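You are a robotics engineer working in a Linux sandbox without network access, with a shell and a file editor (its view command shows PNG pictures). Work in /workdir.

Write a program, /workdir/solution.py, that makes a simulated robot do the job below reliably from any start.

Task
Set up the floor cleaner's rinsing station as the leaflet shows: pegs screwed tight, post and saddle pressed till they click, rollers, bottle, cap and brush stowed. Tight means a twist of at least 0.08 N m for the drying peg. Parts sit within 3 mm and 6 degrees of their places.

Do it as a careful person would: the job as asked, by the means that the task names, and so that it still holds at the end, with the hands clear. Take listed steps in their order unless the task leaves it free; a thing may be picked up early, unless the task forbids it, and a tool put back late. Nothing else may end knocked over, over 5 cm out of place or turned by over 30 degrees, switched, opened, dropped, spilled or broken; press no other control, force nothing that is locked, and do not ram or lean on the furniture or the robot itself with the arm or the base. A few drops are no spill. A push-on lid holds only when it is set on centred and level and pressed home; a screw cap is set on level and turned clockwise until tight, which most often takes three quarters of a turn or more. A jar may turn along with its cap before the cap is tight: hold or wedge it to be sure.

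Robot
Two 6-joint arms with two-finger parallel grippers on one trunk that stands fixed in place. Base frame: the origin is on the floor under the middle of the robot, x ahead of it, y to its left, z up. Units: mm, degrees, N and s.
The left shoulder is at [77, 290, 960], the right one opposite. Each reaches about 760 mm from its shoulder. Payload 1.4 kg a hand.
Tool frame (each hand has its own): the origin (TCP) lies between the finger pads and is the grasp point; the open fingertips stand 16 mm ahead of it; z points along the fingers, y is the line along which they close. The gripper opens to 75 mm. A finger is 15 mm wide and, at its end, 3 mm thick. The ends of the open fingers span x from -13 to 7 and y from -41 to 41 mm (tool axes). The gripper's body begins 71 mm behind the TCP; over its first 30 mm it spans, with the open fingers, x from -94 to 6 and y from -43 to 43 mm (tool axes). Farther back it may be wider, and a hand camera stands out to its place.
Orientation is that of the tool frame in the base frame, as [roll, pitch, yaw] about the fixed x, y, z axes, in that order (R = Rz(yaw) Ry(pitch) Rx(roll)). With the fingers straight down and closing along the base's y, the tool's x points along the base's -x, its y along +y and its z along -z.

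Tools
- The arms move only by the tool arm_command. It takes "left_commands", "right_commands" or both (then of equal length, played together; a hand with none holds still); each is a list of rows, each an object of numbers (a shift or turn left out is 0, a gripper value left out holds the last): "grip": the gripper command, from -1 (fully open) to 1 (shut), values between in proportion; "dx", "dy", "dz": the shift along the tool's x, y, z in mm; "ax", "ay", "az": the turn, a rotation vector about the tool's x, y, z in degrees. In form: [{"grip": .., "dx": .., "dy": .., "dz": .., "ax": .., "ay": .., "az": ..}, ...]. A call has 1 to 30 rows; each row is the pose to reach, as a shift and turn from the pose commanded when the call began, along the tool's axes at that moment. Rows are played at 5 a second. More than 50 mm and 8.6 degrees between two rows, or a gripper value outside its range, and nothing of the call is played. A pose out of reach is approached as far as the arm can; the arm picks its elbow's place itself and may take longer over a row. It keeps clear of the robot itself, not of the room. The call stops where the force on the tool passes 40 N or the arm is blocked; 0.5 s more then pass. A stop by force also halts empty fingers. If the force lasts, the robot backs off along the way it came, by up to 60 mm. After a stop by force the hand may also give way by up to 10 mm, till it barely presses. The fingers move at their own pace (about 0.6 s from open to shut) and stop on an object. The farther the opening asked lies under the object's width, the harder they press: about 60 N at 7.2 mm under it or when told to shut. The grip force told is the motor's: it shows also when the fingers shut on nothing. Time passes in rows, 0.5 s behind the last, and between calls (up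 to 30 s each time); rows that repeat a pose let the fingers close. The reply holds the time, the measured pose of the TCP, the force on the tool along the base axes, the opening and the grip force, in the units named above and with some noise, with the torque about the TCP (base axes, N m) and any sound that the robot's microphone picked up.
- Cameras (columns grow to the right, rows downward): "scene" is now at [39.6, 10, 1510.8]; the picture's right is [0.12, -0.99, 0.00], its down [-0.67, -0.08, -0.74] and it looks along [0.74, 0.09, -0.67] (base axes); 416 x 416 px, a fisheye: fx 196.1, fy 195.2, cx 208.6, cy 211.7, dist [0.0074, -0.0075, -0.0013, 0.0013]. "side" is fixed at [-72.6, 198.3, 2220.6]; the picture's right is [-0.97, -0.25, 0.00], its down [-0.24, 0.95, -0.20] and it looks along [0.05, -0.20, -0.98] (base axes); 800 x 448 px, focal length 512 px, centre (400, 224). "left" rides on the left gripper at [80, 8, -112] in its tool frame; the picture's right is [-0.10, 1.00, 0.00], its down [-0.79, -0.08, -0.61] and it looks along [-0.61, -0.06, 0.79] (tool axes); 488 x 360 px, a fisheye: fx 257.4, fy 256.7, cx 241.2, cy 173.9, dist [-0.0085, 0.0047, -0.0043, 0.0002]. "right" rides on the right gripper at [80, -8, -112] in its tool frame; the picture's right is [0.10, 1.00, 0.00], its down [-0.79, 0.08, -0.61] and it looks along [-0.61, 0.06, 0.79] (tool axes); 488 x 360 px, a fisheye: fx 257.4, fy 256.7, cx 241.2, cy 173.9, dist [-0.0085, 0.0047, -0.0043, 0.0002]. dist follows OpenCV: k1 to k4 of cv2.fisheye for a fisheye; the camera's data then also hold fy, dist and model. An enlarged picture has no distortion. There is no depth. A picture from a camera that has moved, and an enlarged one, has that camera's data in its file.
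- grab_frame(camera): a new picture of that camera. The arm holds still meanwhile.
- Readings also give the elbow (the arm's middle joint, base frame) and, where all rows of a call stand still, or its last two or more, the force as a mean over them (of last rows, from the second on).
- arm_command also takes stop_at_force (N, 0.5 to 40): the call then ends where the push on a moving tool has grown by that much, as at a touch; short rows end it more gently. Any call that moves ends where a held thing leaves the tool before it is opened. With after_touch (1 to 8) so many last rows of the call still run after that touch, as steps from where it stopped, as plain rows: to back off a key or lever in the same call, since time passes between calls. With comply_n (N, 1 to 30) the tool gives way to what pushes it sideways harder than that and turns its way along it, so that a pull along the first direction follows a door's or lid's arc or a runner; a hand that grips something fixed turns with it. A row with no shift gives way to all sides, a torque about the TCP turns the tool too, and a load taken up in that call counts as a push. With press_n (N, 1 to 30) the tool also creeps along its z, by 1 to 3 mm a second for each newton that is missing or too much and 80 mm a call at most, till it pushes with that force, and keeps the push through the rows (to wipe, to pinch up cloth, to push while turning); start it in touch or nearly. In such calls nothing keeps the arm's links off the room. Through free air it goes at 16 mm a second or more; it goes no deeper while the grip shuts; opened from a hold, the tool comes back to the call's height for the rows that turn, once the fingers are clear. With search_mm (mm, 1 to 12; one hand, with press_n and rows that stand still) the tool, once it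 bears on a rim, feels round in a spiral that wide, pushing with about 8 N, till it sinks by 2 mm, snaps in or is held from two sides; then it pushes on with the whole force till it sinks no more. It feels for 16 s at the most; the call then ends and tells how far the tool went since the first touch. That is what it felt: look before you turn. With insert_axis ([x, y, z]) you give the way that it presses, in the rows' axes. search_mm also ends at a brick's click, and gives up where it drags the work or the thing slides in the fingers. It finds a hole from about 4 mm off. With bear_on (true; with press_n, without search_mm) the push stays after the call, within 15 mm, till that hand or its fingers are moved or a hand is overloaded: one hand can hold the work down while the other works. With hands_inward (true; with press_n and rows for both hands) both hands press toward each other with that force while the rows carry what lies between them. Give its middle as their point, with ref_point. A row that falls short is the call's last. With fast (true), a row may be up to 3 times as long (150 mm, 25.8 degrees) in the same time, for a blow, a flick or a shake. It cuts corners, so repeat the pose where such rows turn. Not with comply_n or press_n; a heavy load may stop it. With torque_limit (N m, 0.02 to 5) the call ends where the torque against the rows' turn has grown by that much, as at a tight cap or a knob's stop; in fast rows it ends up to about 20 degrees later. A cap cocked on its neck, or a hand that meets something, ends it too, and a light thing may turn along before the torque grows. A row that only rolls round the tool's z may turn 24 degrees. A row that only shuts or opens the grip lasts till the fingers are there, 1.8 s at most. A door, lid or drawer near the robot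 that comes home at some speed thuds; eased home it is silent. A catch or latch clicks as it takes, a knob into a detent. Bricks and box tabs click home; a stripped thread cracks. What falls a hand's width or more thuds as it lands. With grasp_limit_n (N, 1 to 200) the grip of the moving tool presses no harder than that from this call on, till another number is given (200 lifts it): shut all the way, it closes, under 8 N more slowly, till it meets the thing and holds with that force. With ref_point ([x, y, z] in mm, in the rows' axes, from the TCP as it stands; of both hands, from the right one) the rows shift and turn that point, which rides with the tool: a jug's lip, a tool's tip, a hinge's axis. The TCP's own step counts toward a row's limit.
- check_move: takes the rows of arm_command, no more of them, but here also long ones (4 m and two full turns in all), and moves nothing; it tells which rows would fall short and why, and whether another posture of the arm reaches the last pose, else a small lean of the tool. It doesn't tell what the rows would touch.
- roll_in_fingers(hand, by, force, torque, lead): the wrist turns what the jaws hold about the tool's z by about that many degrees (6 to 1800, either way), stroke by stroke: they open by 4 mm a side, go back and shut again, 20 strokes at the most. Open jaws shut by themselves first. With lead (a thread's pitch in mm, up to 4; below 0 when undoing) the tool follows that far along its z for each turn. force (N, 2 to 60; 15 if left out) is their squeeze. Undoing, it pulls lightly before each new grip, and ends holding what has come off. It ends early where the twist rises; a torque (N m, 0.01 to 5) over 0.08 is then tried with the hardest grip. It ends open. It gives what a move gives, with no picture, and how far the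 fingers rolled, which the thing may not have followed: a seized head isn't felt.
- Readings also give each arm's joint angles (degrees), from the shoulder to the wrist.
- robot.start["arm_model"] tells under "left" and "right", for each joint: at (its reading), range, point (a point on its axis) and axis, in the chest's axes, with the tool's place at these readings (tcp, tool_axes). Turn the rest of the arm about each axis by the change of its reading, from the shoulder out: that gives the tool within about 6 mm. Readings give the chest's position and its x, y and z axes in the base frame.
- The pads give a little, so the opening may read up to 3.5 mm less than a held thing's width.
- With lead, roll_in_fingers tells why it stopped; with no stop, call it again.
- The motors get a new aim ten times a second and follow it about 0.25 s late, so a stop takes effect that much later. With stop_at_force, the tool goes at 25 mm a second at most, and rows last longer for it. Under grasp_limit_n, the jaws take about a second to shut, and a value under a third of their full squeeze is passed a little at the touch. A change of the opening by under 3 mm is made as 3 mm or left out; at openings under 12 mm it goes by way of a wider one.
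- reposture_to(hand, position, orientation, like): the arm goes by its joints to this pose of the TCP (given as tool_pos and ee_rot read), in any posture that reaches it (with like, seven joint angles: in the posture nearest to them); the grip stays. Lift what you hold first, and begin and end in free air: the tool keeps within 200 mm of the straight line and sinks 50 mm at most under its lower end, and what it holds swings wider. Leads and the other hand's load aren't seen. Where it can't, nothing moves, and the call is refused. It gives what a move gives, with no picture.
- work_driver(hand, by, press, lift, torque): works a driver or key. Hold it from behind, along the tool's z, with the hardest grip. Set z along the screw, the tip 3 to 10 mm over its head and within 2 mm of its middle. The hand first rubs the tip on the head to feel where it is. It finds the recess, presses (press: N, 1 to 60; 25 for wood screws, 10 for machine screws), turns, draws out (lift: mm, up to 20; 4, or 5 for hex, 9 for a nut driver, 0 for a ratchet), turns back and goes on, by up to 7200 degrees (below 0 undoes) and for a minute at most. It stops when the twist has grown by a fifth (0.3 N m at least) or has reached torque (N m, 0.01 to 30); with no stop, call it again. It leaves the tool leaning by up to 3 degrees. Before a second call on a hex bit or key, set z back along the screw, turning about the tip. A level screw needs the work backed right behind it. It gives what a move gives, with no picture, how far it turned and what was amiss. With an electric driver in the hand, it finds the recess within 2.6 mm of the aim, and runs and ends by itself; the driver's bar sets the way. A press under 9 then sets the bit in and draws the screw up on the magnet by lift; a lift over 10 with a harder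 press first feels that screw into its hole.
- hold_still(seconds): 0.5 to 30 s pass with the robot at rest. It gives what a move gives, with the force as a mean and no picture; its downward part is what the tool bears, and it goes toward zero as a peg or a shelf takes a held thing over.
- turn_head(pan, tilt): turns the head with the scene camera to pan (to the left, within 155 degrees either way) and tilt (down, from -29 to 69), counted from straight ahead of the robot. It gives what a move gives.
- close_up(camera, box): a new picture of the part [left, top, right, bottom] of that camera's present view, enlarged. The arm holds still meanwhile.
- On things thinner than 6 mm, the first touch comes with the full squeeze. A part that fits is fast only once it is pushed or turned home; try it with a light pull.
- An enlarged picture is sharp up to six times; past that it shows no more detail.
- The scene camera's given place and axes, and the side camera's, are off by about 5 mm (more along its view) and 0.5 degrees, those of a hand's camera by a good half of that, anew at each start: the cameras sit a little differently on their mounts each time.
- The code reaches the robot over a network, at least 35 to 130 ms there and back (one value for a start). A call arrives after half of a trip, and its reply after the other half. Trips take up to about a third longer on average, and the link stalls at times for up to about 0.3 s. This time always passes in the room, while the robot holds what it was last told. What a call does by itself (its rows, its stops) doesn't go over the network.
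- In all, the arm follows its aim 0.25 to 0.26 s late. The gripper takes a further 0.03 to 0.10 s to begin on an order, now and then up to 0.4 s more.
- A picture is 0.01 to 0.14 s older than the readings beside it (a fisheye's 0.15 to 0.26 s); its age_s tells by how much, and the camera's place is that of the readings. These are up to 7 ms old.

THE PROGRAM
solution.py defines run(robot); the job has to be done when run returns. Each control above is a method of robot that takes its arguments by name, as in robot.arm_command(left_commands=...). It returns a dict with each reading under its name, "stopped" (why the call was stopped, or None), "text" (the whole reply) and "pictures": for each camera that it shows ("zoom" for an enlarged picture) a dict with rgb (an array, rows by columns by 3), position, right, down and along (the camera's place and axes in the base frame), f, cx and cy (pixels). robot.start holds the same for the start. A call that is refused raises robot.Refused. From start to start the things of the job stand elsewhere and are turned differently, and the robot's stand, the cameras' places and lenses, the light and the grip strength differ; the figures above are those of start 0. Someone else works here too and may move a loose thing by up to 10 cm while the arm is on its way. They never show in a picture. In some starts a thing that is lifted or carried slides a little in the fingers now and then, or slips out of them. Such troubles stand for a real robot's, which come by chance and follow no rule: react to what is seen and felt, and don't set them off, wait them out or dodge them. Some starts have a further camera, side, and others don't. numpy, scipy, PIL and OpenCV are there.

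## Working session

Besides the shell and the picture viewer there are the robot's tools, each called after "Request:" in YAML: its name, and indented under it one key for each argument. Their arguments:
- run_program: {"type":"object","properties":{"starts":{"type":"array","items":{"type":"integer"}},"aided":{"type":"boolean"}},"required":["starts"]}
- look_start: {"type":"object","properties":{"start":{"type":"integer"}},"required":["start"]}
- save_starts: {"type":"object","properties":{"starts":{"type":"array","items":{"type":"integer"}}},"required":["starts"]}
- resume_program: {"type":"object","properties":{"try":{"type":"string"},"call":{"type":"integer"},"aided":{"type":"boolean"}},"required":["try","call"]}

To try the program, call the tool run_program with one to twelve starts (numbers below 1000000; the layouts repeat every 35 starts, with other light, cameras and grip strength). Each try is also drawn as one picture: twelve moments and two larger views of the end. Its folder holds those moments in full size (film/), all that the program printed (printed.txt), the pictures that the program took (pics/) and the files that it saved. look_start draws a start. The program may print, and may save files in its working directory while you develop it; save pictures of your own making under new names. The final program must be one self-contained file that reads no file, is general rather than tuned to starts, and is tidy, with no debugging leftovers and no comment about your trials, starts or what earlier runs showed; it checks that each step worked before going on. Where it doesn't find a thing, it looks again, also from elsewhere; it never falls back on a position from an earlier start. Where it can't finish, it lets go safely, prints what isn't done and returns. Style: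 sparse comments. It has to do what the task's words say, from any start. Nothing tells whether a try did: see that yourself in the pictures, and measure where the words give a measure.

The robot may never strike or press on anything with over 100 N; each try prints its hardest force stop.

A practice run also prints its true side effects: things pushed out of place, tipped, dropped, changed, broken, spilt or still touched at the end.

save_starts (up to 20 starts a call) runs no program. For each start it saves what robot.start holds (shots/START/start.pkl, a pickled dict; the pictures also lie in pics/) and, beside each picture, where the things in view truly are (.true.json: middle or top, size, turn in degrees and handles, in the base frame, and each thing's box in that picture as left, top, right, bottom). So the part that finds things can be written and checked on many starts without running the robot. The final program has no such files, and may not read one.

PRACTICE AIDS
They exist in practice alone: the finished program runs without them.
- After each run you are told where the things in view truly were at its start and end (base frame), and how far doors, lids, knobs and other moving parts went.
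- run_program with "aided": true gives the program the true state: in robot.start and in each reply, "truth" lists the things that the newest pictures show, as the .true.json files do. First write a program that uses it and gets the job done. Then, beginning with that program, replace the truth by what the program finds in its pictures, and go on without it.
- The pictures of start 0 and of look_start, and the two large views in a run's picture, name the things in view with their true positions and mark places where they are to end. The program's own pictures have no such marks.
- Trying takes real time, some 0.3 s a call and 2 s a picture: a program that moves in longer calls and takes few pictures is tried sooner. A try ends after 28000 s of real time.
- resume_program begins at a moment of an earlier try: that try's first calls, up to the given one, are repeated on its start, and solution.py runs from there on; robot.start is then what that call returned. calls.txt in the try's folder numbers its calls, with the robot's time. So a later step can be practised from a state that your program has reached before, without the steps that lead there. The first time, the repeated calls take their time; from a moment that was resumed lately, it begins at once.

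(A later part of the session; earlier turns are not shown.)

View /workdir/v/a.png

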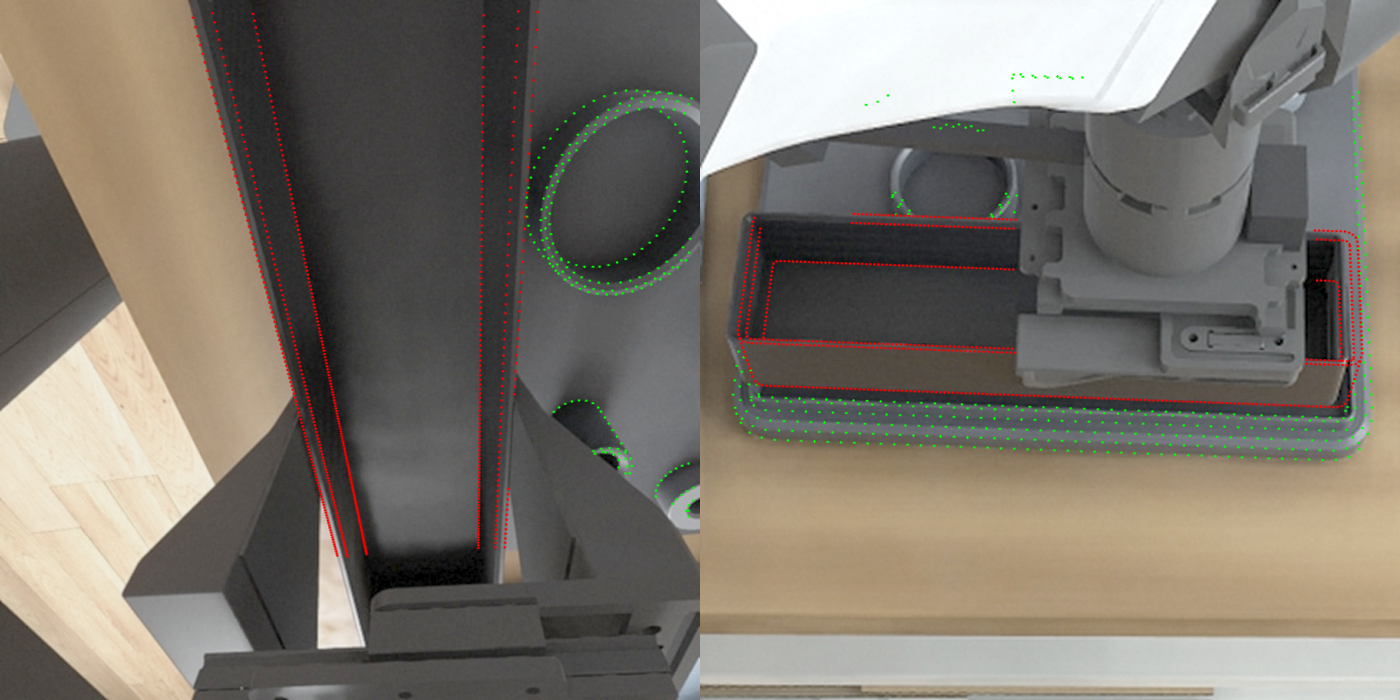

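```bash
cd /workdir; ls; wc -l src/*.py exp/*.py tools/*; cat src/a_geom.py src/b_shape.py
```

```text
__pycache__
exp
pics
runs
shots
solution.py
src
start0
tools
v
   127 src/a_geom.py
   138 src/b_shape.py
   101 src/c_parts.py
   307 src/d_vision.py
   171 src/f_arm.py
   213 src/g_plan.py
   210 src/h_job.py
    43 exp/base.py
    40 exp/dev.py
    40 exp/e1.py
    37 exp/e2.py
    25 exp/e3.py
    16 exp/e4.py
    35 exp/e5.py
    33 exp/e6.py
   132 exp/geom0.py
    20 exp/t1.py
     3 tools/build.sh
    19 tools/core.py
     8 tools/ed.py
    25 tools/finger.py
    32 tools/fitdev.py
    44 tools/fitpar.py
   183 tools/kin.pkl
    13 tools/kin1.py
    21 tools/kin2.py
    26 tools/lag.py
    20 tools/lag2.py
     9 tools/lay.py
    11 tools/logs.py
    13 tools/mont.py
     0 tools/par.json
    19 tools/plantest.py
    16 tools/rect.py
    38 tools/replay.py
    29 tools/shapes_dev.py
    10 tools/show.py
  2227 total
"""Sets up the floor cleaner's rinsing station. Lengths are in mm, angles in degrees."""
import functools
import itertools
import math

import cv2
import numpy as np
from scipy.spatial.transform import Rotation

X, Y, Z = np.eye(3)


# ---------------------------------------------------------------- geometry

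def unit(v):
    v = np.asarray(v, float)
    return v / np.maximum(np.linalg.norm(v, axis=-1, keepdims=True), 1e-12)


def norm(v):
    return float(np.linalg.norm(v))


def rot(degrees):
    return Rotation.from_rotvec(np.array(degrees, float), degrees=True).as_matrix()


def rotvec(R):
    return Rotation.from_matrix(R[:3, :3]).as_rotvec(degrees=True)


def pose(p=(0, 0, 0), R=np.eye(3)):
    T = np.zeros(np.broadcast_shapes(np.shape(p)[:-1], R.shape[:-2]) + (4, 4))
    T[..., :3, 3], T[..., :3, :3], T[..., 3, 3] = p, R[..., :3, :3], 1
    return T


def shift(x=0.0, y=0.0, z=0.0):
    return pose((x, y, z))


def turn(degrees):
    return pose(R=rot(degrees))


def inv(T):
    return np.linalg.inv(T)


def apply(T, points):
    placed = np.atleast_2d(points) @ np.swapaxes(T[..., :3, :3], -1, -2) + T[..., None, :3, 3]
    return placed[..., 0, :] if np.ndim(points) == 1 else placed


def heading(v):
    return math.degrees(math.atan2(v[1], v[0]))


def angle_between(a, b):
    return math.degrees(math.acos(np.clip(unit(a) @ unit(b), -1, 1)))


def nudged(T, step, pivot=None):
    """T shifted by step[:3] and turned by step[3:] (base axes) about a pivot."""
    pivot = T[:3, 3] if pivot is None else pivot
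    R = rot(step[3:])
    return pose(pivot + R @ (T[:3, 3] - pivot) + step[:3], R @ T[:3, :3])


def gap(A, B, at=(0, 0, 0)):
    """The step from pose A to pose B, taken at a point of the moving frame."""
    return np.r_[apply(B, at) - apply(A, at), rotvec(B[:3, :3] @ A[:3, :3].T)]


def line(A, B, mm=10.0, degrees=4.0):
    step = gap(A, B)
    n = int(max(norm(step[:3]) / mm, norm(step[3:]) / degrees)) + 1
    return np.array([nudged(A, step * k / n) for k in range(1, n + 1)])


# ---------------------------------------------------------------- arm kinematics

SIDE = {'left': 1, 'right': -1}
ARM_BASE = {hand: np.array([60.0, 300.0 * side, 960.0]) for hand, side in SIDE.items()}
SHOULDER, UPPER_ARM, WRIST_LINK = 20.0, 264.0, 74.0
FOREARM, FOREARM_BEND = math.hypot(245, 60), math.degrees(math.atan2(60, 245))
WRIST_IN_TOOL = np.array([-44.0, 0.0, -166.3])
DOWN = np.diag([-1.0, 1.0, -1.0])
JOINT_PLACES = ((0, 0, 0), (SHOULDER, 0, 0), (0, 0, UPPER_ARM), (245, 0, 60), (0, 0, -WRIST_LINK), (0, 0, 0))
JOINT_AXES = np.array([Z, Y, Y, Y, X, Z])
JOINT_ZERO = np.array([0.0, 0, 90, 90, 0, 0])
JOINT_MIN = np.array([-140.0, -88, 2, -88, -88, -118])
JOINT_MAX = np.array([140.0, 118, 175, 88, 88, 118])
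JOINT_STIFFNESS = np.array([70.0, 66, 66, 21, 12, 12])  # N m per radian
JOINT_LAG = np.array([0.15, 0.3, 0.21, 0.18, 0.27, 0.22])


def arm_frames(hand, q):
    """Frames behind each of the six joints, then the tool's."""
    frames = [pose(ARM_BASE[hand])]
    for k, (place, axis) in enumerate(zip(JOINT_PLACES, JOINT_AXES)):
        frames.append(frames[-1] @ pose(place, rot((q[..., k, None] - JOINT_ZERO[k]) * axis)))
    return np.array(frames[1:] + [frames[-1] @ pose(R=DOWN) @ pose(-WRIST_IN_TOOL)])


def forward(hand, q):
    return arm_frames(hand, q)[-1]


def inverse(hand, T):
    """Elbow-up joint angles of tool poses. Out of reach, the elbow comes out straight."""
    x, y, z = (apply(T, WRIST_IN_TOOL) - ARM_BASE[hand]).T
    yaw = np.arctan2(y, x)
    rows = np.swapaxes((T[..., :3, :3] @ DOWN).T, 0, 1)
    ahead, aside = np.cos(yaw) * rows[0] + np.sin(yaw) * rows[1], np.cos(yaw) * rows[1] - np.sin(yaw) * rows[0]
    pitch = np.arctan2(ahead[2], rows[2][2])
    r, h = np.hypot(x, y) - SHOULDER + WRIST_LINK * np.sin(pitch), z + WRIST_LINK * np.cos(pitch)
    bend = np.arccos(np.clip((r * r + h * h - UPPER_ARM ** 2 - FOREARM ** 2) / (2 * UPPER_ARM * FOREARM), -1, 1))
    lift = np.arctan2(r, h) - np.arctan2(FOREARM * np.sin(bend), UPPER_ARM + FOREARM * np.cos(bend))
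    elbow = bend + math.radians(FOREARM_BEND)
    return np.degrees([yaw, lift, elbow, pitch + math.pi - lift - elbow,
                       -np.arcsin(np.clip(aside[2], -1, 1)), np.arctan2(aside[0], aside[1])]).T


def tool_pose(p, azimuth, lean=0.0):
    """Fingers down with the camera behind them as seen along the azimuth, then leant to point that way."""
    return pose(p, rot(Z * azimuth) @ rot(Y * -lean) @ DOWN)


# ---------------------------------------------------------------- shapes

class Solid:
    """A skin over rounded rectangles (x0, x1, y0, y1, corner radius, z). The last one may be a cavity's floor."""

    def __init__(self, sections, tint=None, steps=3):
        self.sections, self.tint, self.steps = np.array(sections, float), tint, steps

    def rings(self):
        angles = np.radians([90 * k + 90 * i / self.steps for k in range(4) for i in range(self.steps + 1)])
        rings = []
        for x0, x1, y0, y1, r, z in self.sections:
            corners = [(x1 - r, y1 - r), (x0 + r, y1 - r), (x0 + r, y0 + r), (x1 - r, y0 + r)]
            xy = np.repeat(corners, self.steps + 1, axis=0) + r * np.c_[np.cos(angles), np.sin(angles)]
            rings.append(np.c_[xy, np.full(len(xy), z)])
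        first, last = (np.tile(ring.mean(0), (len(ring), 1)) for ring in (rings[0], rings[-1]))
        return np.array([first] + rings + [last])

    def distance(self, points):
        def sideways(x0, x1, y0, y1, r, _):
            d = np.abs(points[:, :2] - ((x0 + x1) / 2, (y0 + y1) / 2)) - ((x1 - x0) / 2 - r, (y1 - y0) / 2 - r)
            return np.hypot(*np.maximum(d, 0).T) + np.minimum(d.max(1), 0) - r

        s, z = self.sections, points[:, 2]
        a, b = sideways(*s[np.argmax(s[:, 1] - s[:, 0])]), np.maximum(s[:, 5].min() - z, z - s[:, 5].max())
        outside = np.hypot(np.maximum(a, 0), np.maximum(b, 0)) + np.minimum(np.maximum(a, b), 0)
        return np.maximum(outside, np.minimum(-sideways(*s[-1]), z - s[-1, 5]))


def lathe(profile, tint=None, x=0, y=0):
    return Solid([(x - r, x + r, y - r, y + r, r, z) for r, z in profile], tint, 8)


def block(width, depth, radius, profile, tint=None, x=0, y=0):
    """A rounded rectangle swept along a profile of (inset, z)."""
    a, b = width / 2, depth / 2
    return Solid([(x - a + i, x + a - i, y - b + i, y + b - i, max(radius - i, 0.01), z) for i, z in profile], tint)


def box(x0, x1, y0, y1, z0, z1):
    return Solid([(x0, x1, y0, y1, 0.01, z) for z in (z0, z1)], steps=1)


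class Shape:
    """A mesh of flat quadrangles, with the edges that a camera can see."""

    def __init__(self, *solids):
        self.solids = solids
        quads, normals, tints, edges, flanks, creases = [], [], [], [], [], []
        for solid in solids:
            V = solid.rings()
            W = np.roll(V, -1, axis=1)
            Q = np.stack([V[:-1], W[:-1], W[1:], V[1:]], axis=2)
            N = np.cross(Q[:, :, 2] - Q[:, :, 0], Q[:, :, 3] - Q[:, :, 1])
            real = np.linalg.norm(N, axis=2).max(0) > 1e-6
            Q, N = Q[:, real], unit(N[:, real])
            quads.append(Q.reshape(-1, 4, 3))
            normals.append(N.reshape(-1, 3))
            tints += [solid.tint] * len(quads[-1])
            for ends, a, b, sharp in ((Q[1:, :, :2], N[:-1], N[1:], True),
                                      (Q[:, :, ::3], N, np.roll(N, 1, axis=1), False)):
                edges.append(ends.reshape(-1, 2, 3))
                flanks.append(np.stack([a, b], axis=2).reshape(-1, 2, 3))
                creases.append(((a * b).sum(2) < 0.88).ravel() & sharp)
        self.quads, self.normals, self.tints = np.vstack(quads), np.vstack(normals), np.array(tints)
        self.edges, self.flanks, self.creases = np.vstack(edges), np.vstack(flanks), np.hstack(creases)
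        self.centres = self.quads.mean(1)
        self.radii = np.linalg.norm(self.quads - self.centres[:, None], axis=2).max(1)
        self.low, self.high = self.quads.min((0, 1)), self.quads.max((0, 1))
        self.middle, self.size = (self.low + self.high) / 2, norm(self.high - self.low)
        self.corners = np.array(list(itertools.product(*zip(self.low, self.high))))

    def distance(self, points):
        return np.min([solid.distance(points) for solid in self.solids], axis=0)

    @functools.cache
    def specks(self, count):
        """Points spread over the faces by area, with the numbers of their faces."""
        a, b, c, d = self.quads.transpose(1, 0, 2)
        total = np.cumsum(np.linalg.norm(np.cross(c - a, d - b), axis=1))
        n = np.arange(count) + 0.5
        k = np.searchsorted(total, n * total[-1] / count)
        u, v = (n * 0.7549 % 1)[:, None], (n * 0.5698 % 1)[:, None]
        near, far = (np.linalg.norm(side[k], axis=1, keepdims=True) for side in (b - a, c - d))
        v *= (near + far) / (near + np.sqrt(near ** 2 + v * (far ** 2 - near ** 2)))
        return (1 - v) * (a[k] + u * (b - a)[k]) + v * (d[k] + u * (c - d)[k]), k

    def outposts(self):
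        """A few points far from each other that stand for the whole shape."""
        points = np.vstack([self.quads[:, 0], self.specks(500)[0]])
        chosen, apart = [], np.linalg.norm(points - self.middle, axis=1) * 4
        for _ in range(48):
            chosen.append(points[np.argmax(apart)])
            apart = np.minimum(apart, np.linalg.norm(points - chosen[-1], axis=1))
        return np.array(chosen)

    def hides(self, eye, points):
        """Which points the shape hides from the eye, all given in the shape's frame."""
        hidden = np.zeros(len(points), bool)
        length = np.linalg.norm(points - eye, axis=1)
        rays = (points - eye) / length[:, None]
        slabs = (np.array([self.low, self.high]) - eye)[:, None] / np.where(rays == 0, 1e-9, rays)
        enter, leave = slabs.min(0).max(1), slabs.max(0).min(1)
        near = np.flatnonzero((enter <= leave) & (enter < length) & (leave > 0))
        if not len(near):
            return hidden
        height = ((self.centres - eye) * self.normals).sum(1)
        front = np.flatnonzero(height < -1e-6)
        towards = self.centres[front] - eye
        cone = (towards ** 2).sum(1) - self.radii[front] ** 2
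        i, j = np.nonzero(rays[near] @ towards.T > np.where(cone > 0, np.sqrt(np.abs(cone)), -np.inf))
        i, j = near[i], front[j]
        depth = height[j] / np.minimum((rays[i] * self.normals[j]).sum(1), -1e-9)
        before = depth < length[i] - 0.7
        i, j = i[before], j[before]
        spokes = self.quads[j] - (eye + rays[i] * depth[before, None])[:, None]
        inside = (np.cross(spokes, np.roll(spokes, -1, axis=1)) * self.normals[j, None]).sum(2) > -1e-9
        hidden[i[inside.all(1)]] = True
        return hidden

    def outline(self, eye, spacing):
        """Evenly spread places on the contours and creases, as edge numbers and fractions."""
        sight = eye - self.edges[:, 0]
        facing = (self.flanks * sight[:, None]).sum(2) > 0
        drawn = np.flatnonzero((facing[:, 0] != facing[:, 1]) | (facing[:, 0] & self.creases))
        along = self.edges[drawn, 1] - self.edges[drawn, 0]
        length = np.linalg.norm(np.cross(along, unit(sight[drawn])), axis=1)
        total = np.cumsum(length)
        marks = np.arange(spacing / 2, total[-1], spacing)
        k = np.searchsorted(total, marks)
        return drawn[k], 1 - (total[k] - marks) / length[k]

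    def on_edges(self, index, fraction):
        along = self.edges[index, 1] - self.edges[index, 0]
        return self.edges[index, 0] + along * fraction[:, None], unit(along)
```

```bash
cd /workdir; cat src/c_parts.py src/d_vision.py
```

```text
# ---------------------------------------------------------------- the robot's body and the kit

FULL_OPENING = 75.0
FINGER = ((-69, -93, 7, 27), (-55, -93, 7, 27), (-44, -60, 7, 21), (-29, -37.5, 7, 12.5), (-9, -25.7, 7, 6),
          (10, -12, 7, 3), (16, -4.5, 5.5, 2.7))
HAND = Shape(box(-95, 8, -45, 45, -91, -56), lathe([(30, -200), (30, -91)], x=-44))
LINKS = {1: Shape(box(-25, 25, -30, 30, -40, 300)),
         2: Shape(box(-30, 60, -33, 33, -30, 80), box(60, 215, -20, 20, 40, 80), box(215, 275, -33, 33, 33, 87)),
         3: Shape(box(0, 70, -33, 33, -47, 20), box(35, 95, -27, 27, -101, -47)),
         6: Shape(box(0, 70, -8, 8, -117, -103), box(65, 97, -20, 20, -128, -96))}


def finger_shape(opening):
    w = opening / 2
    shape = Shape(*[Solid([(x0, x1, *sorted((s * w, s * (w + thick))), 0.01, z) for z, x0, x1, thick in FINGER], steps=1)
                    for s in (1, -1)])
    shape.creases[:] = False
    return shape


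def arm_balls(hand, opening):
    """Balls (x, y, z, radius) that cover the arm, by the number of the frame that carries them."""
    rows = ((14, 2, (-4, 4)), (7, 2, (-12, -3, 5)), (-2, 2.5, (-18, -7, 4)), (-12, 4, (-24, -10, 4)),
            (-24, 6, (-30, -14, 2)), (-38, 10, (-42, -22, -1)), (-58, 15, (-80, -55, -30, -5)))
    tool = [(x, s * (opening / 2 + r), z, r) for s in (1, -1) for z, r, xs in rows for x in xs]
    tool += [(x, y, -80, 19) for x in (-80, -56, -32, -7) for y in (-32, 0, 32)]
    tool += [(-44, 0, -118, 34), (-82, 0, -103, 21), (-44, 0, -166, 44), (80, 8 * SIDE[hand], -112, 21),
             (50, 0, -110, 12), (20, 0, -108, 12)]
    return {6: np.array(tool), 3: np.array([(0, 0, 0, 48), (68, 0, -74, 46)]),
            2: np.array([(x, 0, 55, 42) for x in (70, 130, 190)])}


TABLE, TRAY_FLOOR = 740.0, 4.0
UPRIGHT, INVERTED, ON_FACE, ON_EDGE = (turn(v) for v in (Z * 0, X * 180, X * 90, Y * 90))


class Kind:
    """A sort of thing. Grips are (height, azimuth, width, cost); entry is how deep it goes into or over its host."""

    def __init__(self, name, solids, rests=(UPRIGHT,), grips=(), squeeze=30, entry=0, fastening=None):
        self.name, self.shape, self.rests = name, Shape(*solids), rests
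        self.grips, self.squeeze, self.entry, self.fastening = grips, squeeze, entry, fastening
        self.round = all(solid.steps == 8 for solid in solids)
        self.turns = turn(np.arange(0, 360, 20 if self.round else 180)[:, None] * Z)

    def resting(self, rest, yaw, x, y, floor):
        T = turn(Z * yaw) @ rest
        middle = apply(T, self.shape.middle)
        return shift(x - middle[0], y - middle[1], floor - apply(T, self.shape.corners)[:, 2].min()) @ T


TRAY = Kind('tray', [block(280, 330, 12, [(0, 0), (0, 12), (3, 12), (3, TRAY_FLOOR)], 'tray')])
SOCKET = Kind('socket', [lathe([(12, 0), (12, 20)])])
FOOT = Kind('station foot', [
    block(264, 216, 15.4, [(0, 4.4), (0, 15), (3, 18)], 'dark'), box(-40, 40, -40, 40, 0, 4.4),
    *[lathe([(16, 18), (16, 31.9), (8, 32), (6.4, 30.4), (6.4, 18.1)], 'pale', x, 64) for x in (-92, 92)],
    block(47, 37, 5, [(0, 18), (0, 41.7), (1.1, 41.8), (3.2, 39.7), (3.2, 18.1)], 'dark', 0, 68),
    lathe([(26.9, 18), (26.9, 35.9), (25.6, 36), (23.8, 34.2), (23.8, 18.1)], 'dark', -46, 2),
    lathe([(11.8, 18), (11.8, 50), (10.1, 50), (7.9, 47.8), (7.9, 18.1)], 'dark', 46, 2),
    block(246.8, 65, 4.8, [(0, 18), (0, 27.7), (2.7, 25), (2.7, 18.1)], 'dark', 0, -68)])
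TROUGH = Kind('rinsing trough', [block(240, 58, 5, [(1.5, 0), (0, 1.5), (0, 42), (2.8, 39.6), (2.8, 4)], 'dark')],
              (UPRIGHT, ON_FACE), [(31, 0, 58, 0)], entry=10)
PLATE = Kind('scrubbing plate', [
    block(232, 50, 3.2, [(1, 0), (0, 1), (0, 5.8)], 'teal'),
    block(30, 14, 3.5, [(0, 5.8), (0, 49.6), (2.4, 52)], 'teal')],
    (UPRIGHT,), [(42, 0, 14, 0), (42, 90, 30, 1)], entry=38)
PEG = Kind('drying peg', [lathe([(4.5, 0), (6, 1.5), (6, 12), (9, 12), (9, 88.4), (5.5, 92)], 'pale')],
           (UPRIGHT, ON_FACE), [(76, 0, 18, 0), (40, 0, 18, 3)], entry=12, fastening='screw')
POST = Kind('parking post', [
    block(40, 30, 4.5, [(1.8, 0), (0, 1.8), (0, 111.5)], 'dark'),
    block(28, 20, 3.3, [(0, 111.5), (0, 124), (2, 126)], 'dark'),
    *[box(-8, 8, -15.05, 15.05, z - 1.15, z + 1.15) for z in (71, 79, 87)]],
    (UPRIGHT, ON_FACE, ON_EDGE),
    [(z, *across, cost) for z, cost in ((94, 0), (60, 1.5), (22, 2)) for across in ((0, 30), (90, 40))],
    squeeze=60, entry=24, fastening='click')
SADDLE = Kind('parking saddle', [
    block(39.2, 31.2, 7, [(5.7, 14.5), (5.7, 2.3), (3.4, 0), (0, 0), (0, 15)], 'teal'),
    block(56, 31, 4, [(2, 15), (0, 17), (0, 24.7)], 'teal'),
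    *[block(10, 31, 3.3, [(0, 24.7), (0, 43), (3, 46)], 'teal', x) for x in (-23, 23)]],
    (UPRIGHT, ON_FACE, ON_EDGE, INVERTED), [(20, 0, 31, 0), (30, 90, 56, 0), (4, 90, 39, 3)],
    squeeze=60, entry=14.5, fastening='click')
ROLLER = Kind('roller', [
    lathe([(10, 5), (10, 2.5), (12.5, 0), (25.2, 0), (26, 5)], 'teal'),
    lathe([(26, 5), (28.1, 6.5), (28.1, 132.5), (26, 134), (10, 134), (10, 60)], 'pale'),
    lathe([(26, 60), (26, 134), (25.2, 139), (12.5, 139), (10, 136.5), (10, 61)], 'teal')],
    (UPRIGHT, ON_FACE), [(118, 0, 56, 0), (75, 0, 56, 3)], squeeze=25, entry=80)
BOTTLE = Kind('bottle', [
    lathe([(20, 0), (23, 3), (23, 84.2), (13, 99.6)], 'blue'), lathe([(13, 99.6), (13, 117.5), (11.5, 119)], 'dark')],
    (UPRIGHT, ON_FACE), [(74, 0, 46, 0), (116, 0, 26, 1), (40, 0, 46, 3)], squeeze=25, entry=18)
CAP = Kind('measuring cap', [lathe([(14, 19), (14, 2), (16, 0), (17.5, 0), (17.5, 20.5), (16, 22)], 'orange')],
           (UPRIGHT, ON_FACE, INVERTED), [(15, 0, 35, 0)], squeeze=15, entry=19)
BRUSH = Kind('brush', [lathe([(5, 0), (7, 2), (7, 93.3)], 'yellow'), lathe([(11.7, 93.3), (11.7, 134)], 'pale')],
             (UPRIGHT, ON_FACE), [(115, 0, 23, 0), (50, 0, 14, 4)], squeeze=20, entry=32)

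# The leaflet's steps: the part, the step whose part takes it (0 is the foot), and its place on that host.
STEPS = {1: (TROUGH, 0, (0, -68, 18)), 2: (PLATE, 1, (0, 0, 4)), 3: (PEG, 0, (-92, 64, 20)), 4: (PEG, 0, (92, 64, 20)),
         5: (POST, 0, (0, 68, 18)), 6: (SADDLE, 5, (0, 0, 111.5)), 7: (ROLLER, 3, (0, 0, 12)),
         8: (ROLLER, 4, (0, 0, 12)), 9: (BOTTLE, 0, (-46, 2, 18)), 10: (CAP, 9, (0, 0, 100)),
         11: (BRUSH, 0, (46, 2, 18))}


# ---------------------------------------------------------------- fitting shapes to pictures

REACH, FINE = 16, 4  # how far edges are sought from an outline, and the cells per pixel of that search


class Frame:
    """A pose that may ride on another."""

    def __init__(self, local, parent=None):
        self.local, self.parent = local, parent
        self.prior = self.pivot = self.covariance = None

    @property
    def world(self):
        return self.parent.world @ self.local if self.parent else self.local

    def chain(self):
        return [self] + (self.parent.chain() if self.parent else [])

    def attach(self, parent):
        self.local, self.parent = inv(parent.world) @ self.world if parent else self.world, parent

    def loosen(self, spread, pivot=(0, 0, 0)):
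        """Readies the frame for a fit. The spread counts along the parent's axes, about a point of its own."""
        self.prior, self.pivot = self.local, pivot
        self.covariance = spread if np.ndim(spread) == 2 else np.diag(np.square(spread))
        return self

    def motion(self, points):
        """How world points that ride on this frame move with its six values."""
        axes = self.parent.world[:3, :3] if self.parent else np.eye(3)
        arm = points - apply(self.world, self.pivot)
        swing = np.cross(axes.T, arm[:, None]).transpose(0, 2, 1) * (math.pi / 180)
        return np.concatenate([np.broadcast_to(axes, swing.shape), swing], axis=2)


def camera_pose(picture):
    axes = np.array([picture['right'], picture['down'], picture['along']], float).T
    return pose(picture['position'], Rotation.from_matrix(axes).as_matrix())


def sample(image, uv):
    uv = np.asarray(uv, np.float32)
    return cv2.remap(image, uv[..., 0], uv[..., 1], cv2.INTER_LINEAR, borderMode=cv2.BORDER_REPLICATE)


class View:
    """An undistorted picture and the frame of its camera."""
    DIRECTIONS = 8

    def __init__(self, picture, frame):
        self.rgb, self.f, self.frame = np.ascontiguousarray(picture['rgb']), float(picture['f']), frame
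        self.centre = np.array([picture['cx'], picture['cy']], float) - 0.5
        self.extent = np.array(self.rgb.shape[1::-1])
        self.tone = cv2.GaussianBlur(np.sqrt(self.rgb.astype(np.float32) + 12) * 16, (0, 0), 0.9)
        gx, gy = (cv2.Sobel(self.tone, cv2.CV_32F, *order, scale=1 / 8) for order in ((1, 0), (0, 1)))
        mean = np.full((1, 3), 1 / 3, np.float32)
        xx, yy, xy = (cv2.GaussianBlur(cv2.transform(v, mean), (3, 3), 0) for v in (gx * gx, gy * gy, gx * gy))
        self.slope = np.dstack([xx - yy, 2 * xy])
        self.grain = max(0.25, float(np.percentile(np.sqrt(xx + yy)[::4, ::4], 35)))
        self.maps = {}

    def project(self, points):
        p = apply(inv(self.frame.world), points)
        return p[..., :2] / np.maximum(p[..., 2:], 1e-3) * self.f + self.centre

    def contains(self, uv, border=4):
        return ((uv > border) & (uv < self.extent - 1 - border)).all(-1)

    def edge_map(self, cell):
        """Nearness to an edge, for each direction of edge, on a grid of so many pixels."""
        if cell not in self.maps:
            power, twice = cv2.cartToPolar(self.slope[..., 0], self.slope[..., 1])
            size = np.sqrt(power)
            crest = size / (cv2.dilate(size, np.ones((3, 3))) + 1e-6)
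            strength = crest ** 2 * np.maximum(size - self.grain, 0) / (size + 2 * self.grain)
            layers = []
            for k in range(self.DIRECTIONS):
                off = np.abs(twice * (self.DIRECTIONS / (2 * math.pi)) - k)
                layer = strength * np.clip(1.5 - np.minimum(off, self.DIRECTIONS - off) * 1.2, 0, 1)
                layer = cv2.dilate(layer, np.ones((cell + 1, cell + 1)))[::cell, ::cell]
                layers.append(cv2.GaussianBlur(layer, (0, 0), 0.8))
            layers = np.array(layers)
            self.maps[cell] = np.pad(layers - 0.8 * layers.mean(0), ((0, 0), (1, 1), (1, 1)))
        return self.maps[cell]

    def edge_score(self, uv, across, cell):
        """Mean nearness to edges of like direction, for many placings of an outline."""
        layers = self.edge_map(cell)
        k = np.rint(np.arctan2(across[..., 1], across[..., 0]) * self.DIRECTIONS / math.pi).astype(int)
        u = np.clip(uv[..., 0] / cell + 1.5, 0, layers.shape[2] - 1).astype(int)
        v = np.clip(uv[..., 1] / cell + 1.5, 0, layers.shape[1] - 1).astype(int)
        return layers[k % self.DIRECTIONS, v, u].mean(-1)

    def edges_near(self, uv, across, reach):
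        """Offsets and strengths of the edges that cross short lines through the given pixels."""
        t = np.arange(-reach - 2, reach + 3)
        line = uv[:, None] + t[:, None] * across[:, None]
        side = across[:, None, ::-1] * (1, -1)
        profile = sum(sample(self.tone, line + s * side) for s in (-2, 0, 2)) / 3
        g = np.sqrt(((profile[:, 2:] - profile[:, :-2]) ** 2).mean(2)) / 2
        a, b, c = g[:, :-2], g[:, 1:-1], g[:, 2:]
        slope = unit(sample(self.slope, line[:, 2:-2]))
        twice = np.c_[across[:, 0] ** 2 - across[:, 1] ** 2, 2 * across[:, 0] * across[:, 1]]
        peak = (b > a) & (b >= c) & ((slope * twice[:, None]).sum(2) > 0.6)
        offset = t[2:-2] + np.clip((a - c) / np.minimum(2 * (a - 2 * b + c), -1e-6), -0.5, 0.5)
        return offset, peak * np.maximum(b - 1.2 * self.grain, 0) / (b + 3 * self.grain)


class Camera:
    def __init__(self, robot, name, picture, parent=None):
        self.robot, self.name = robot, name
        self.f, self.centre = picture['f'], np.array([picture['cx'], picture['cy']])
        self.extent = np.array(picture['rgb'].shape[1::-1])
        self.frame = Frame(camera_pose(picture))
        self.frame.attach(parent)

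    def enlarge(self, middle, half):
        """A close-up of a square of the picture plane one unit ahead of the fisheye."""
        rays = middle + half * np.array(list(itertools.product((-1, 0, 1), repeat=2)))
        pixels = unit(rays) * np.arctan(np.linalg.norm(rays, axis=1, keepdims=True)) * self.f + self.centre
        u, v = pixels.reshape(3, 3, 2).transpose(2, 0, 1)
        low = np.clip([u[0].max(), v[:, 0].max()], 0, self.extent - 24)
        high = np.clip([u[2].min(), v[:, 2].min()], low + 24, self.extent)
        return self.robot.close_up(camera=self.name, box=[round(float(c)) for c in (*low, *high)])['pictures']['zoom']

    def view(self, points, margin=15):
        p = apply(inv(self.frame.world), points)
        depth = np.maximum(p[:, 2:], 40)
        rays = np.clip(p[:, :2] / depth, (-1.1, -0.8), (1.1, 0.7))
        low, high = rays.min(0), rays.max(0)
        return View(self.enlarge((low + high) / 2, max((high - low).max() / 2 + margin / depth.mean(), 0.14)), self.frame)


class Body:
    def __init__(self, shape, frame):
        self.shape, self.frame = shape, frame

    @property
    def pose(self):
        return self.frame.world

    @property
    def middle(self):
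        return apply(self.pose, self.shape.middle)

    @property
    def corners(self):
        return apply(self.pose, self.shape.corners)


class Thing(Body):
    def __init__(self, kind, T):
        super().__init__(kind.shape, Frame(T))
        self.kind = kind


def unhidden(eye, points, bodies):
    seen = np.ones(len(points), bool)
    for body in bodies:
        back = inv(body.pose)
        seen[seen] = ~body.shape.hides(apply(back, eye), apply(back, points[seen]))
    return seen


class Trace:
    """The visible edges of one body in one view."""

    def __init__(self, view, body, blockers):
        self.view, self.body, self.blockers = view, body, [body] + [b for b in blockers if b is not body]
        self.support = 0.0
        self.draw()

    def draw(self):
        T, eye, shape = self.body.pose, self.view.frame.world[:3, 3], self.body.shape
        index, fraction = shape.outline(apply(inv(T), eye), 2.5 * norm(apply(T, shape.middle) - eye) / self.view.f)
        points, tangents = shape.on_edges(index, fraction)
        k = np.flatnonzero(self.view.contains(self.view.project(apply(T, points))))
        k = k[::1 + len(k) // 1600]
        k = k[unhidden(eye, apply(T, points[k]), self.blockers)]
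        self.points, self.tangents = points[k], tangents[k]

    def pixels(self):
        return self.view.project(apply(self.body.pose, self.points))

    def directions(self):
        ahead = self.view.project(apply(self.body.pose, self.points + 0.1 * self.tangents))
        return unit(ahead - self.pixels())[:, ::-1] * (1, -1)

    def jacobian(self, frames):
        C, points = self.view.frame.world, apply(self.body.pose, self.points)
        p = apply(inv(C), points)
        lens = (C[:3, :2].T - (p[:, :2] / p[:, 2:])[:, :, None] * C[:3, 2]) * (self.view.f / p[:, 2, None, None])
        J = np.zeros((len(points), 2, 6 * len(frames)))
        carriers, holders = self.body.frame.chain(), self.view.frame.chain()
        for k, frame in enumerate(frames):
            sign = (frame in carriers) - (frame in holders)
            if sign:
                J[:, :, 6 * k:6 * k + 6] = sign * lens @ frame.motion(points)
        self.scale = self.view.f / p[:, 2]
        return J

    def seek(self, frames):
        """For each point: how it moves across its edge, the edges found along that line, and its weight."""
        across, J = self.directions(), self.jacobian(frames)
        tolerance = np.hypot(0.6, 0.2 * self.scale)[:, None]
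        offsets, strengths = self.view.edges_near(self.pixels(), across, REACH)
        cells = np.clip(np.rint(offsets / tolerance * FINE).astype(int) + REACH * FINE, 0, 2 * REACH * FINE)
        edges = np.zeros((len(cells), 2 * REACH * FINE + 1), np.float32)
        np.add.at(edges, (np.nonzero(strengths)[0], cells[strengths > 0]), strengths[strengths > 0])
        edges[:, [0, -1]] = 0
        return (J * across[:, :, None]).sum(1) / tolerance, edges, np.full(len(cells), min(0.25, 50 / len(cells)))


class Fit:
    """Moves frames until the outlines of bodies lie on the edges in the views."""

    def __init__(self, frames):
        self.frames, self.traces = list(frames), []
        self.stiffness = np.zeros((6 * len(self.frames),) * 2)
        for k, frame in enumerate(self.frames):
            self.stiffness[6 * k:6 * k + 6, 6 * k:6 * k + 6] = inv(frame.covariance)
        self.information, self.cost, self.random = self.stiffness, 0.0, np.random.default_rng(0)

    def strain(self):
        return np.concatenate([gap(f.prior, f.local, f.pivot) for f in self.frames])

    def step(self, values):
        for frame, v in zip(self.frames, values.reshape(-1, 6)):
            frame.local = nudged(frame.local, v, apply(frame.local, frame.pivot))

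    def spread(self, frame):
        k = 6 * self.frames.index(frame)
        return inv(self.information)[k:k + 6, k:k + 6]

    def support(self, body):
        """The share of a body's outline that lies on edges, over all the views that should show it."""
        traces = [(trace.support, len(trace.points) ** 0.5) for trace in self.traces if trace.body is body]
        return sum(s * n for s, n in traces) / max(sum(n for _, n in traces), 1)

    def root(self, doubt):
        """Turns unit noise into likely steps, with what was seen so far trusted that many times less."""
        return inv(np.linalg.cholesky(self.stiffness + (self.information - self.stiffness) / doubt)).T

    def search(self, traces):
        """A coarse, annealed random search over all that is still uncertain."""
        root, outlines = self.root(10), []
        for trace in traces:
            few = slice(None, None, max(1, len(trace.points) * len(traces) // 240))
            outlines.append((trace.view, trace.pixels()[few].astype(np.float32), trace.directions()[few],
                             (trace.jacobian(self.frames)[few].reshape(-1, len(root)) @ root).astype(np.float32)))
        moves = np.vstack([outline[3] for outline in outlines])
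        sizes, modes = np.linalg.svd(moves * math.sqrt(2 / len(moves)), full_matrices=False)[1:]
        if sizes[0] < 2:
            return
        sizes, modes = sizes[sizes > 1], modes[sizes > 1]
        tries = self.random.normal(size=(int(np.clip(120 * sizes[0], 500, 4000)), len(sizes))) * 1.2
        for cell in [c for c in (16, 8, 8, 4, 4) if c < sizes[0] * 0.8] + [2, 2]:
            tries[-1] = 0
            steps = (tries @ modes).astype(np.float32)
            score = sum(view.edge_score(uv + (steps @ J.T).reshape(len(steps), -1, 2), across, cell) * len(J)
                        for view, uv, across, J in outlines) / len(moves)
            best = tries[np.argsort(0.003 * (tries ** 2).sum(1) - score)[:40]]
            jitter = self.random.normal(size=(600, len(sizes))) * np.minimum(0.5, 0.5 * cell / sizes)
            tries = np.vstack([best, np.tile(best, (15, 1)) + jitter])
        self.step(root @ modes.T @ best[0])

    def settle(self, doubts=()):
        """Slides the outlines on to the edges, from where they are and from scattered starts, and keeps the best."""
        rates, edges, weights = (np.concatenate(v) for v in zip(*(trace.seek(self.frames) for trace in self.traces)))
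        n, strain, rates = rates.shape[1], self.strain(), rates.astype(np.float32)
        products = (rates[:, :, None].astype(float) * rates[:, None]).reshape(len(rates), -1)
        steps = np.vstack([np.zeros(n), -strain] + [self.random.normal(size=(8, n)) @ self.root(d).T for d in doubts])
        places = np.linspace(-REACH, REACH, edges.shape[1], dtype=np.float32)
        for blur, rounds in ((2.2, 3), (1.5, 2), (1.0, 4)):
            bell = np.exp(-0.5 * (places[np.abs(places) < 3.5 * blur] / blur) ** 2)[None]
            mass, moment = (cv2.filter2D(v, -1, bell, borderType=cv2.BORDER_CONSTANT) for v in (edges, edges * places))
            for k in range(rounds + (blur == 1)):
                offsets = np.clip(steps.astype(np.float32) @ rates.T, -REACH, REACH)
                cells = np.rint((offsets + REACH) * FINE).astype(int) + len(places) * np.arange(len(rates))
                near = mass.take(cells)
                if k < rounds:
                    share = weights / (near + 0.15)
                    H = self.stiffness + ((share * near) @ products).reshape(-1, n, n)
                    g = (share * (moment.take(cells) - near * offsets)) @ rates - (steps + strain) @ self.stiffness
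                    steps = steps + 1.3 * np.linalg.solve(H, g[..., None])[..., 0]
        costs = 0.5 * ((steps + strain) @ self.stiffness * (steps + strain)).sum(1) - np.log1p(near / 0.15) @ weights
        best = np.argmin(costs)
        self.step(steps[best])
        self.information, self.cost = H[best], costs[best]
        ends = np.cumsum([len(trace.points) for trace in self.traces])
        for trace, found in zip(self.traces, np.split(near[best], ends)):
            trace.support = float((found / (found + 0.15)).mean())

    def add(self, body, sights):
        """Takes in a body as seen in several views, each given with the bodies that may hide it."""
        traces = [trace for view, blockers in sights if len((trace := Trace(view, body, blockers)).points) > 25]
        if traces:
            self.search(traces)
        for trace in traces:
            trace.draw()
        self.traces += [trace for trace in traces if len(trace.points) > 25]
        if self.traces:
            self.settle((30, 200, 1500))
        return self.support(body)
```

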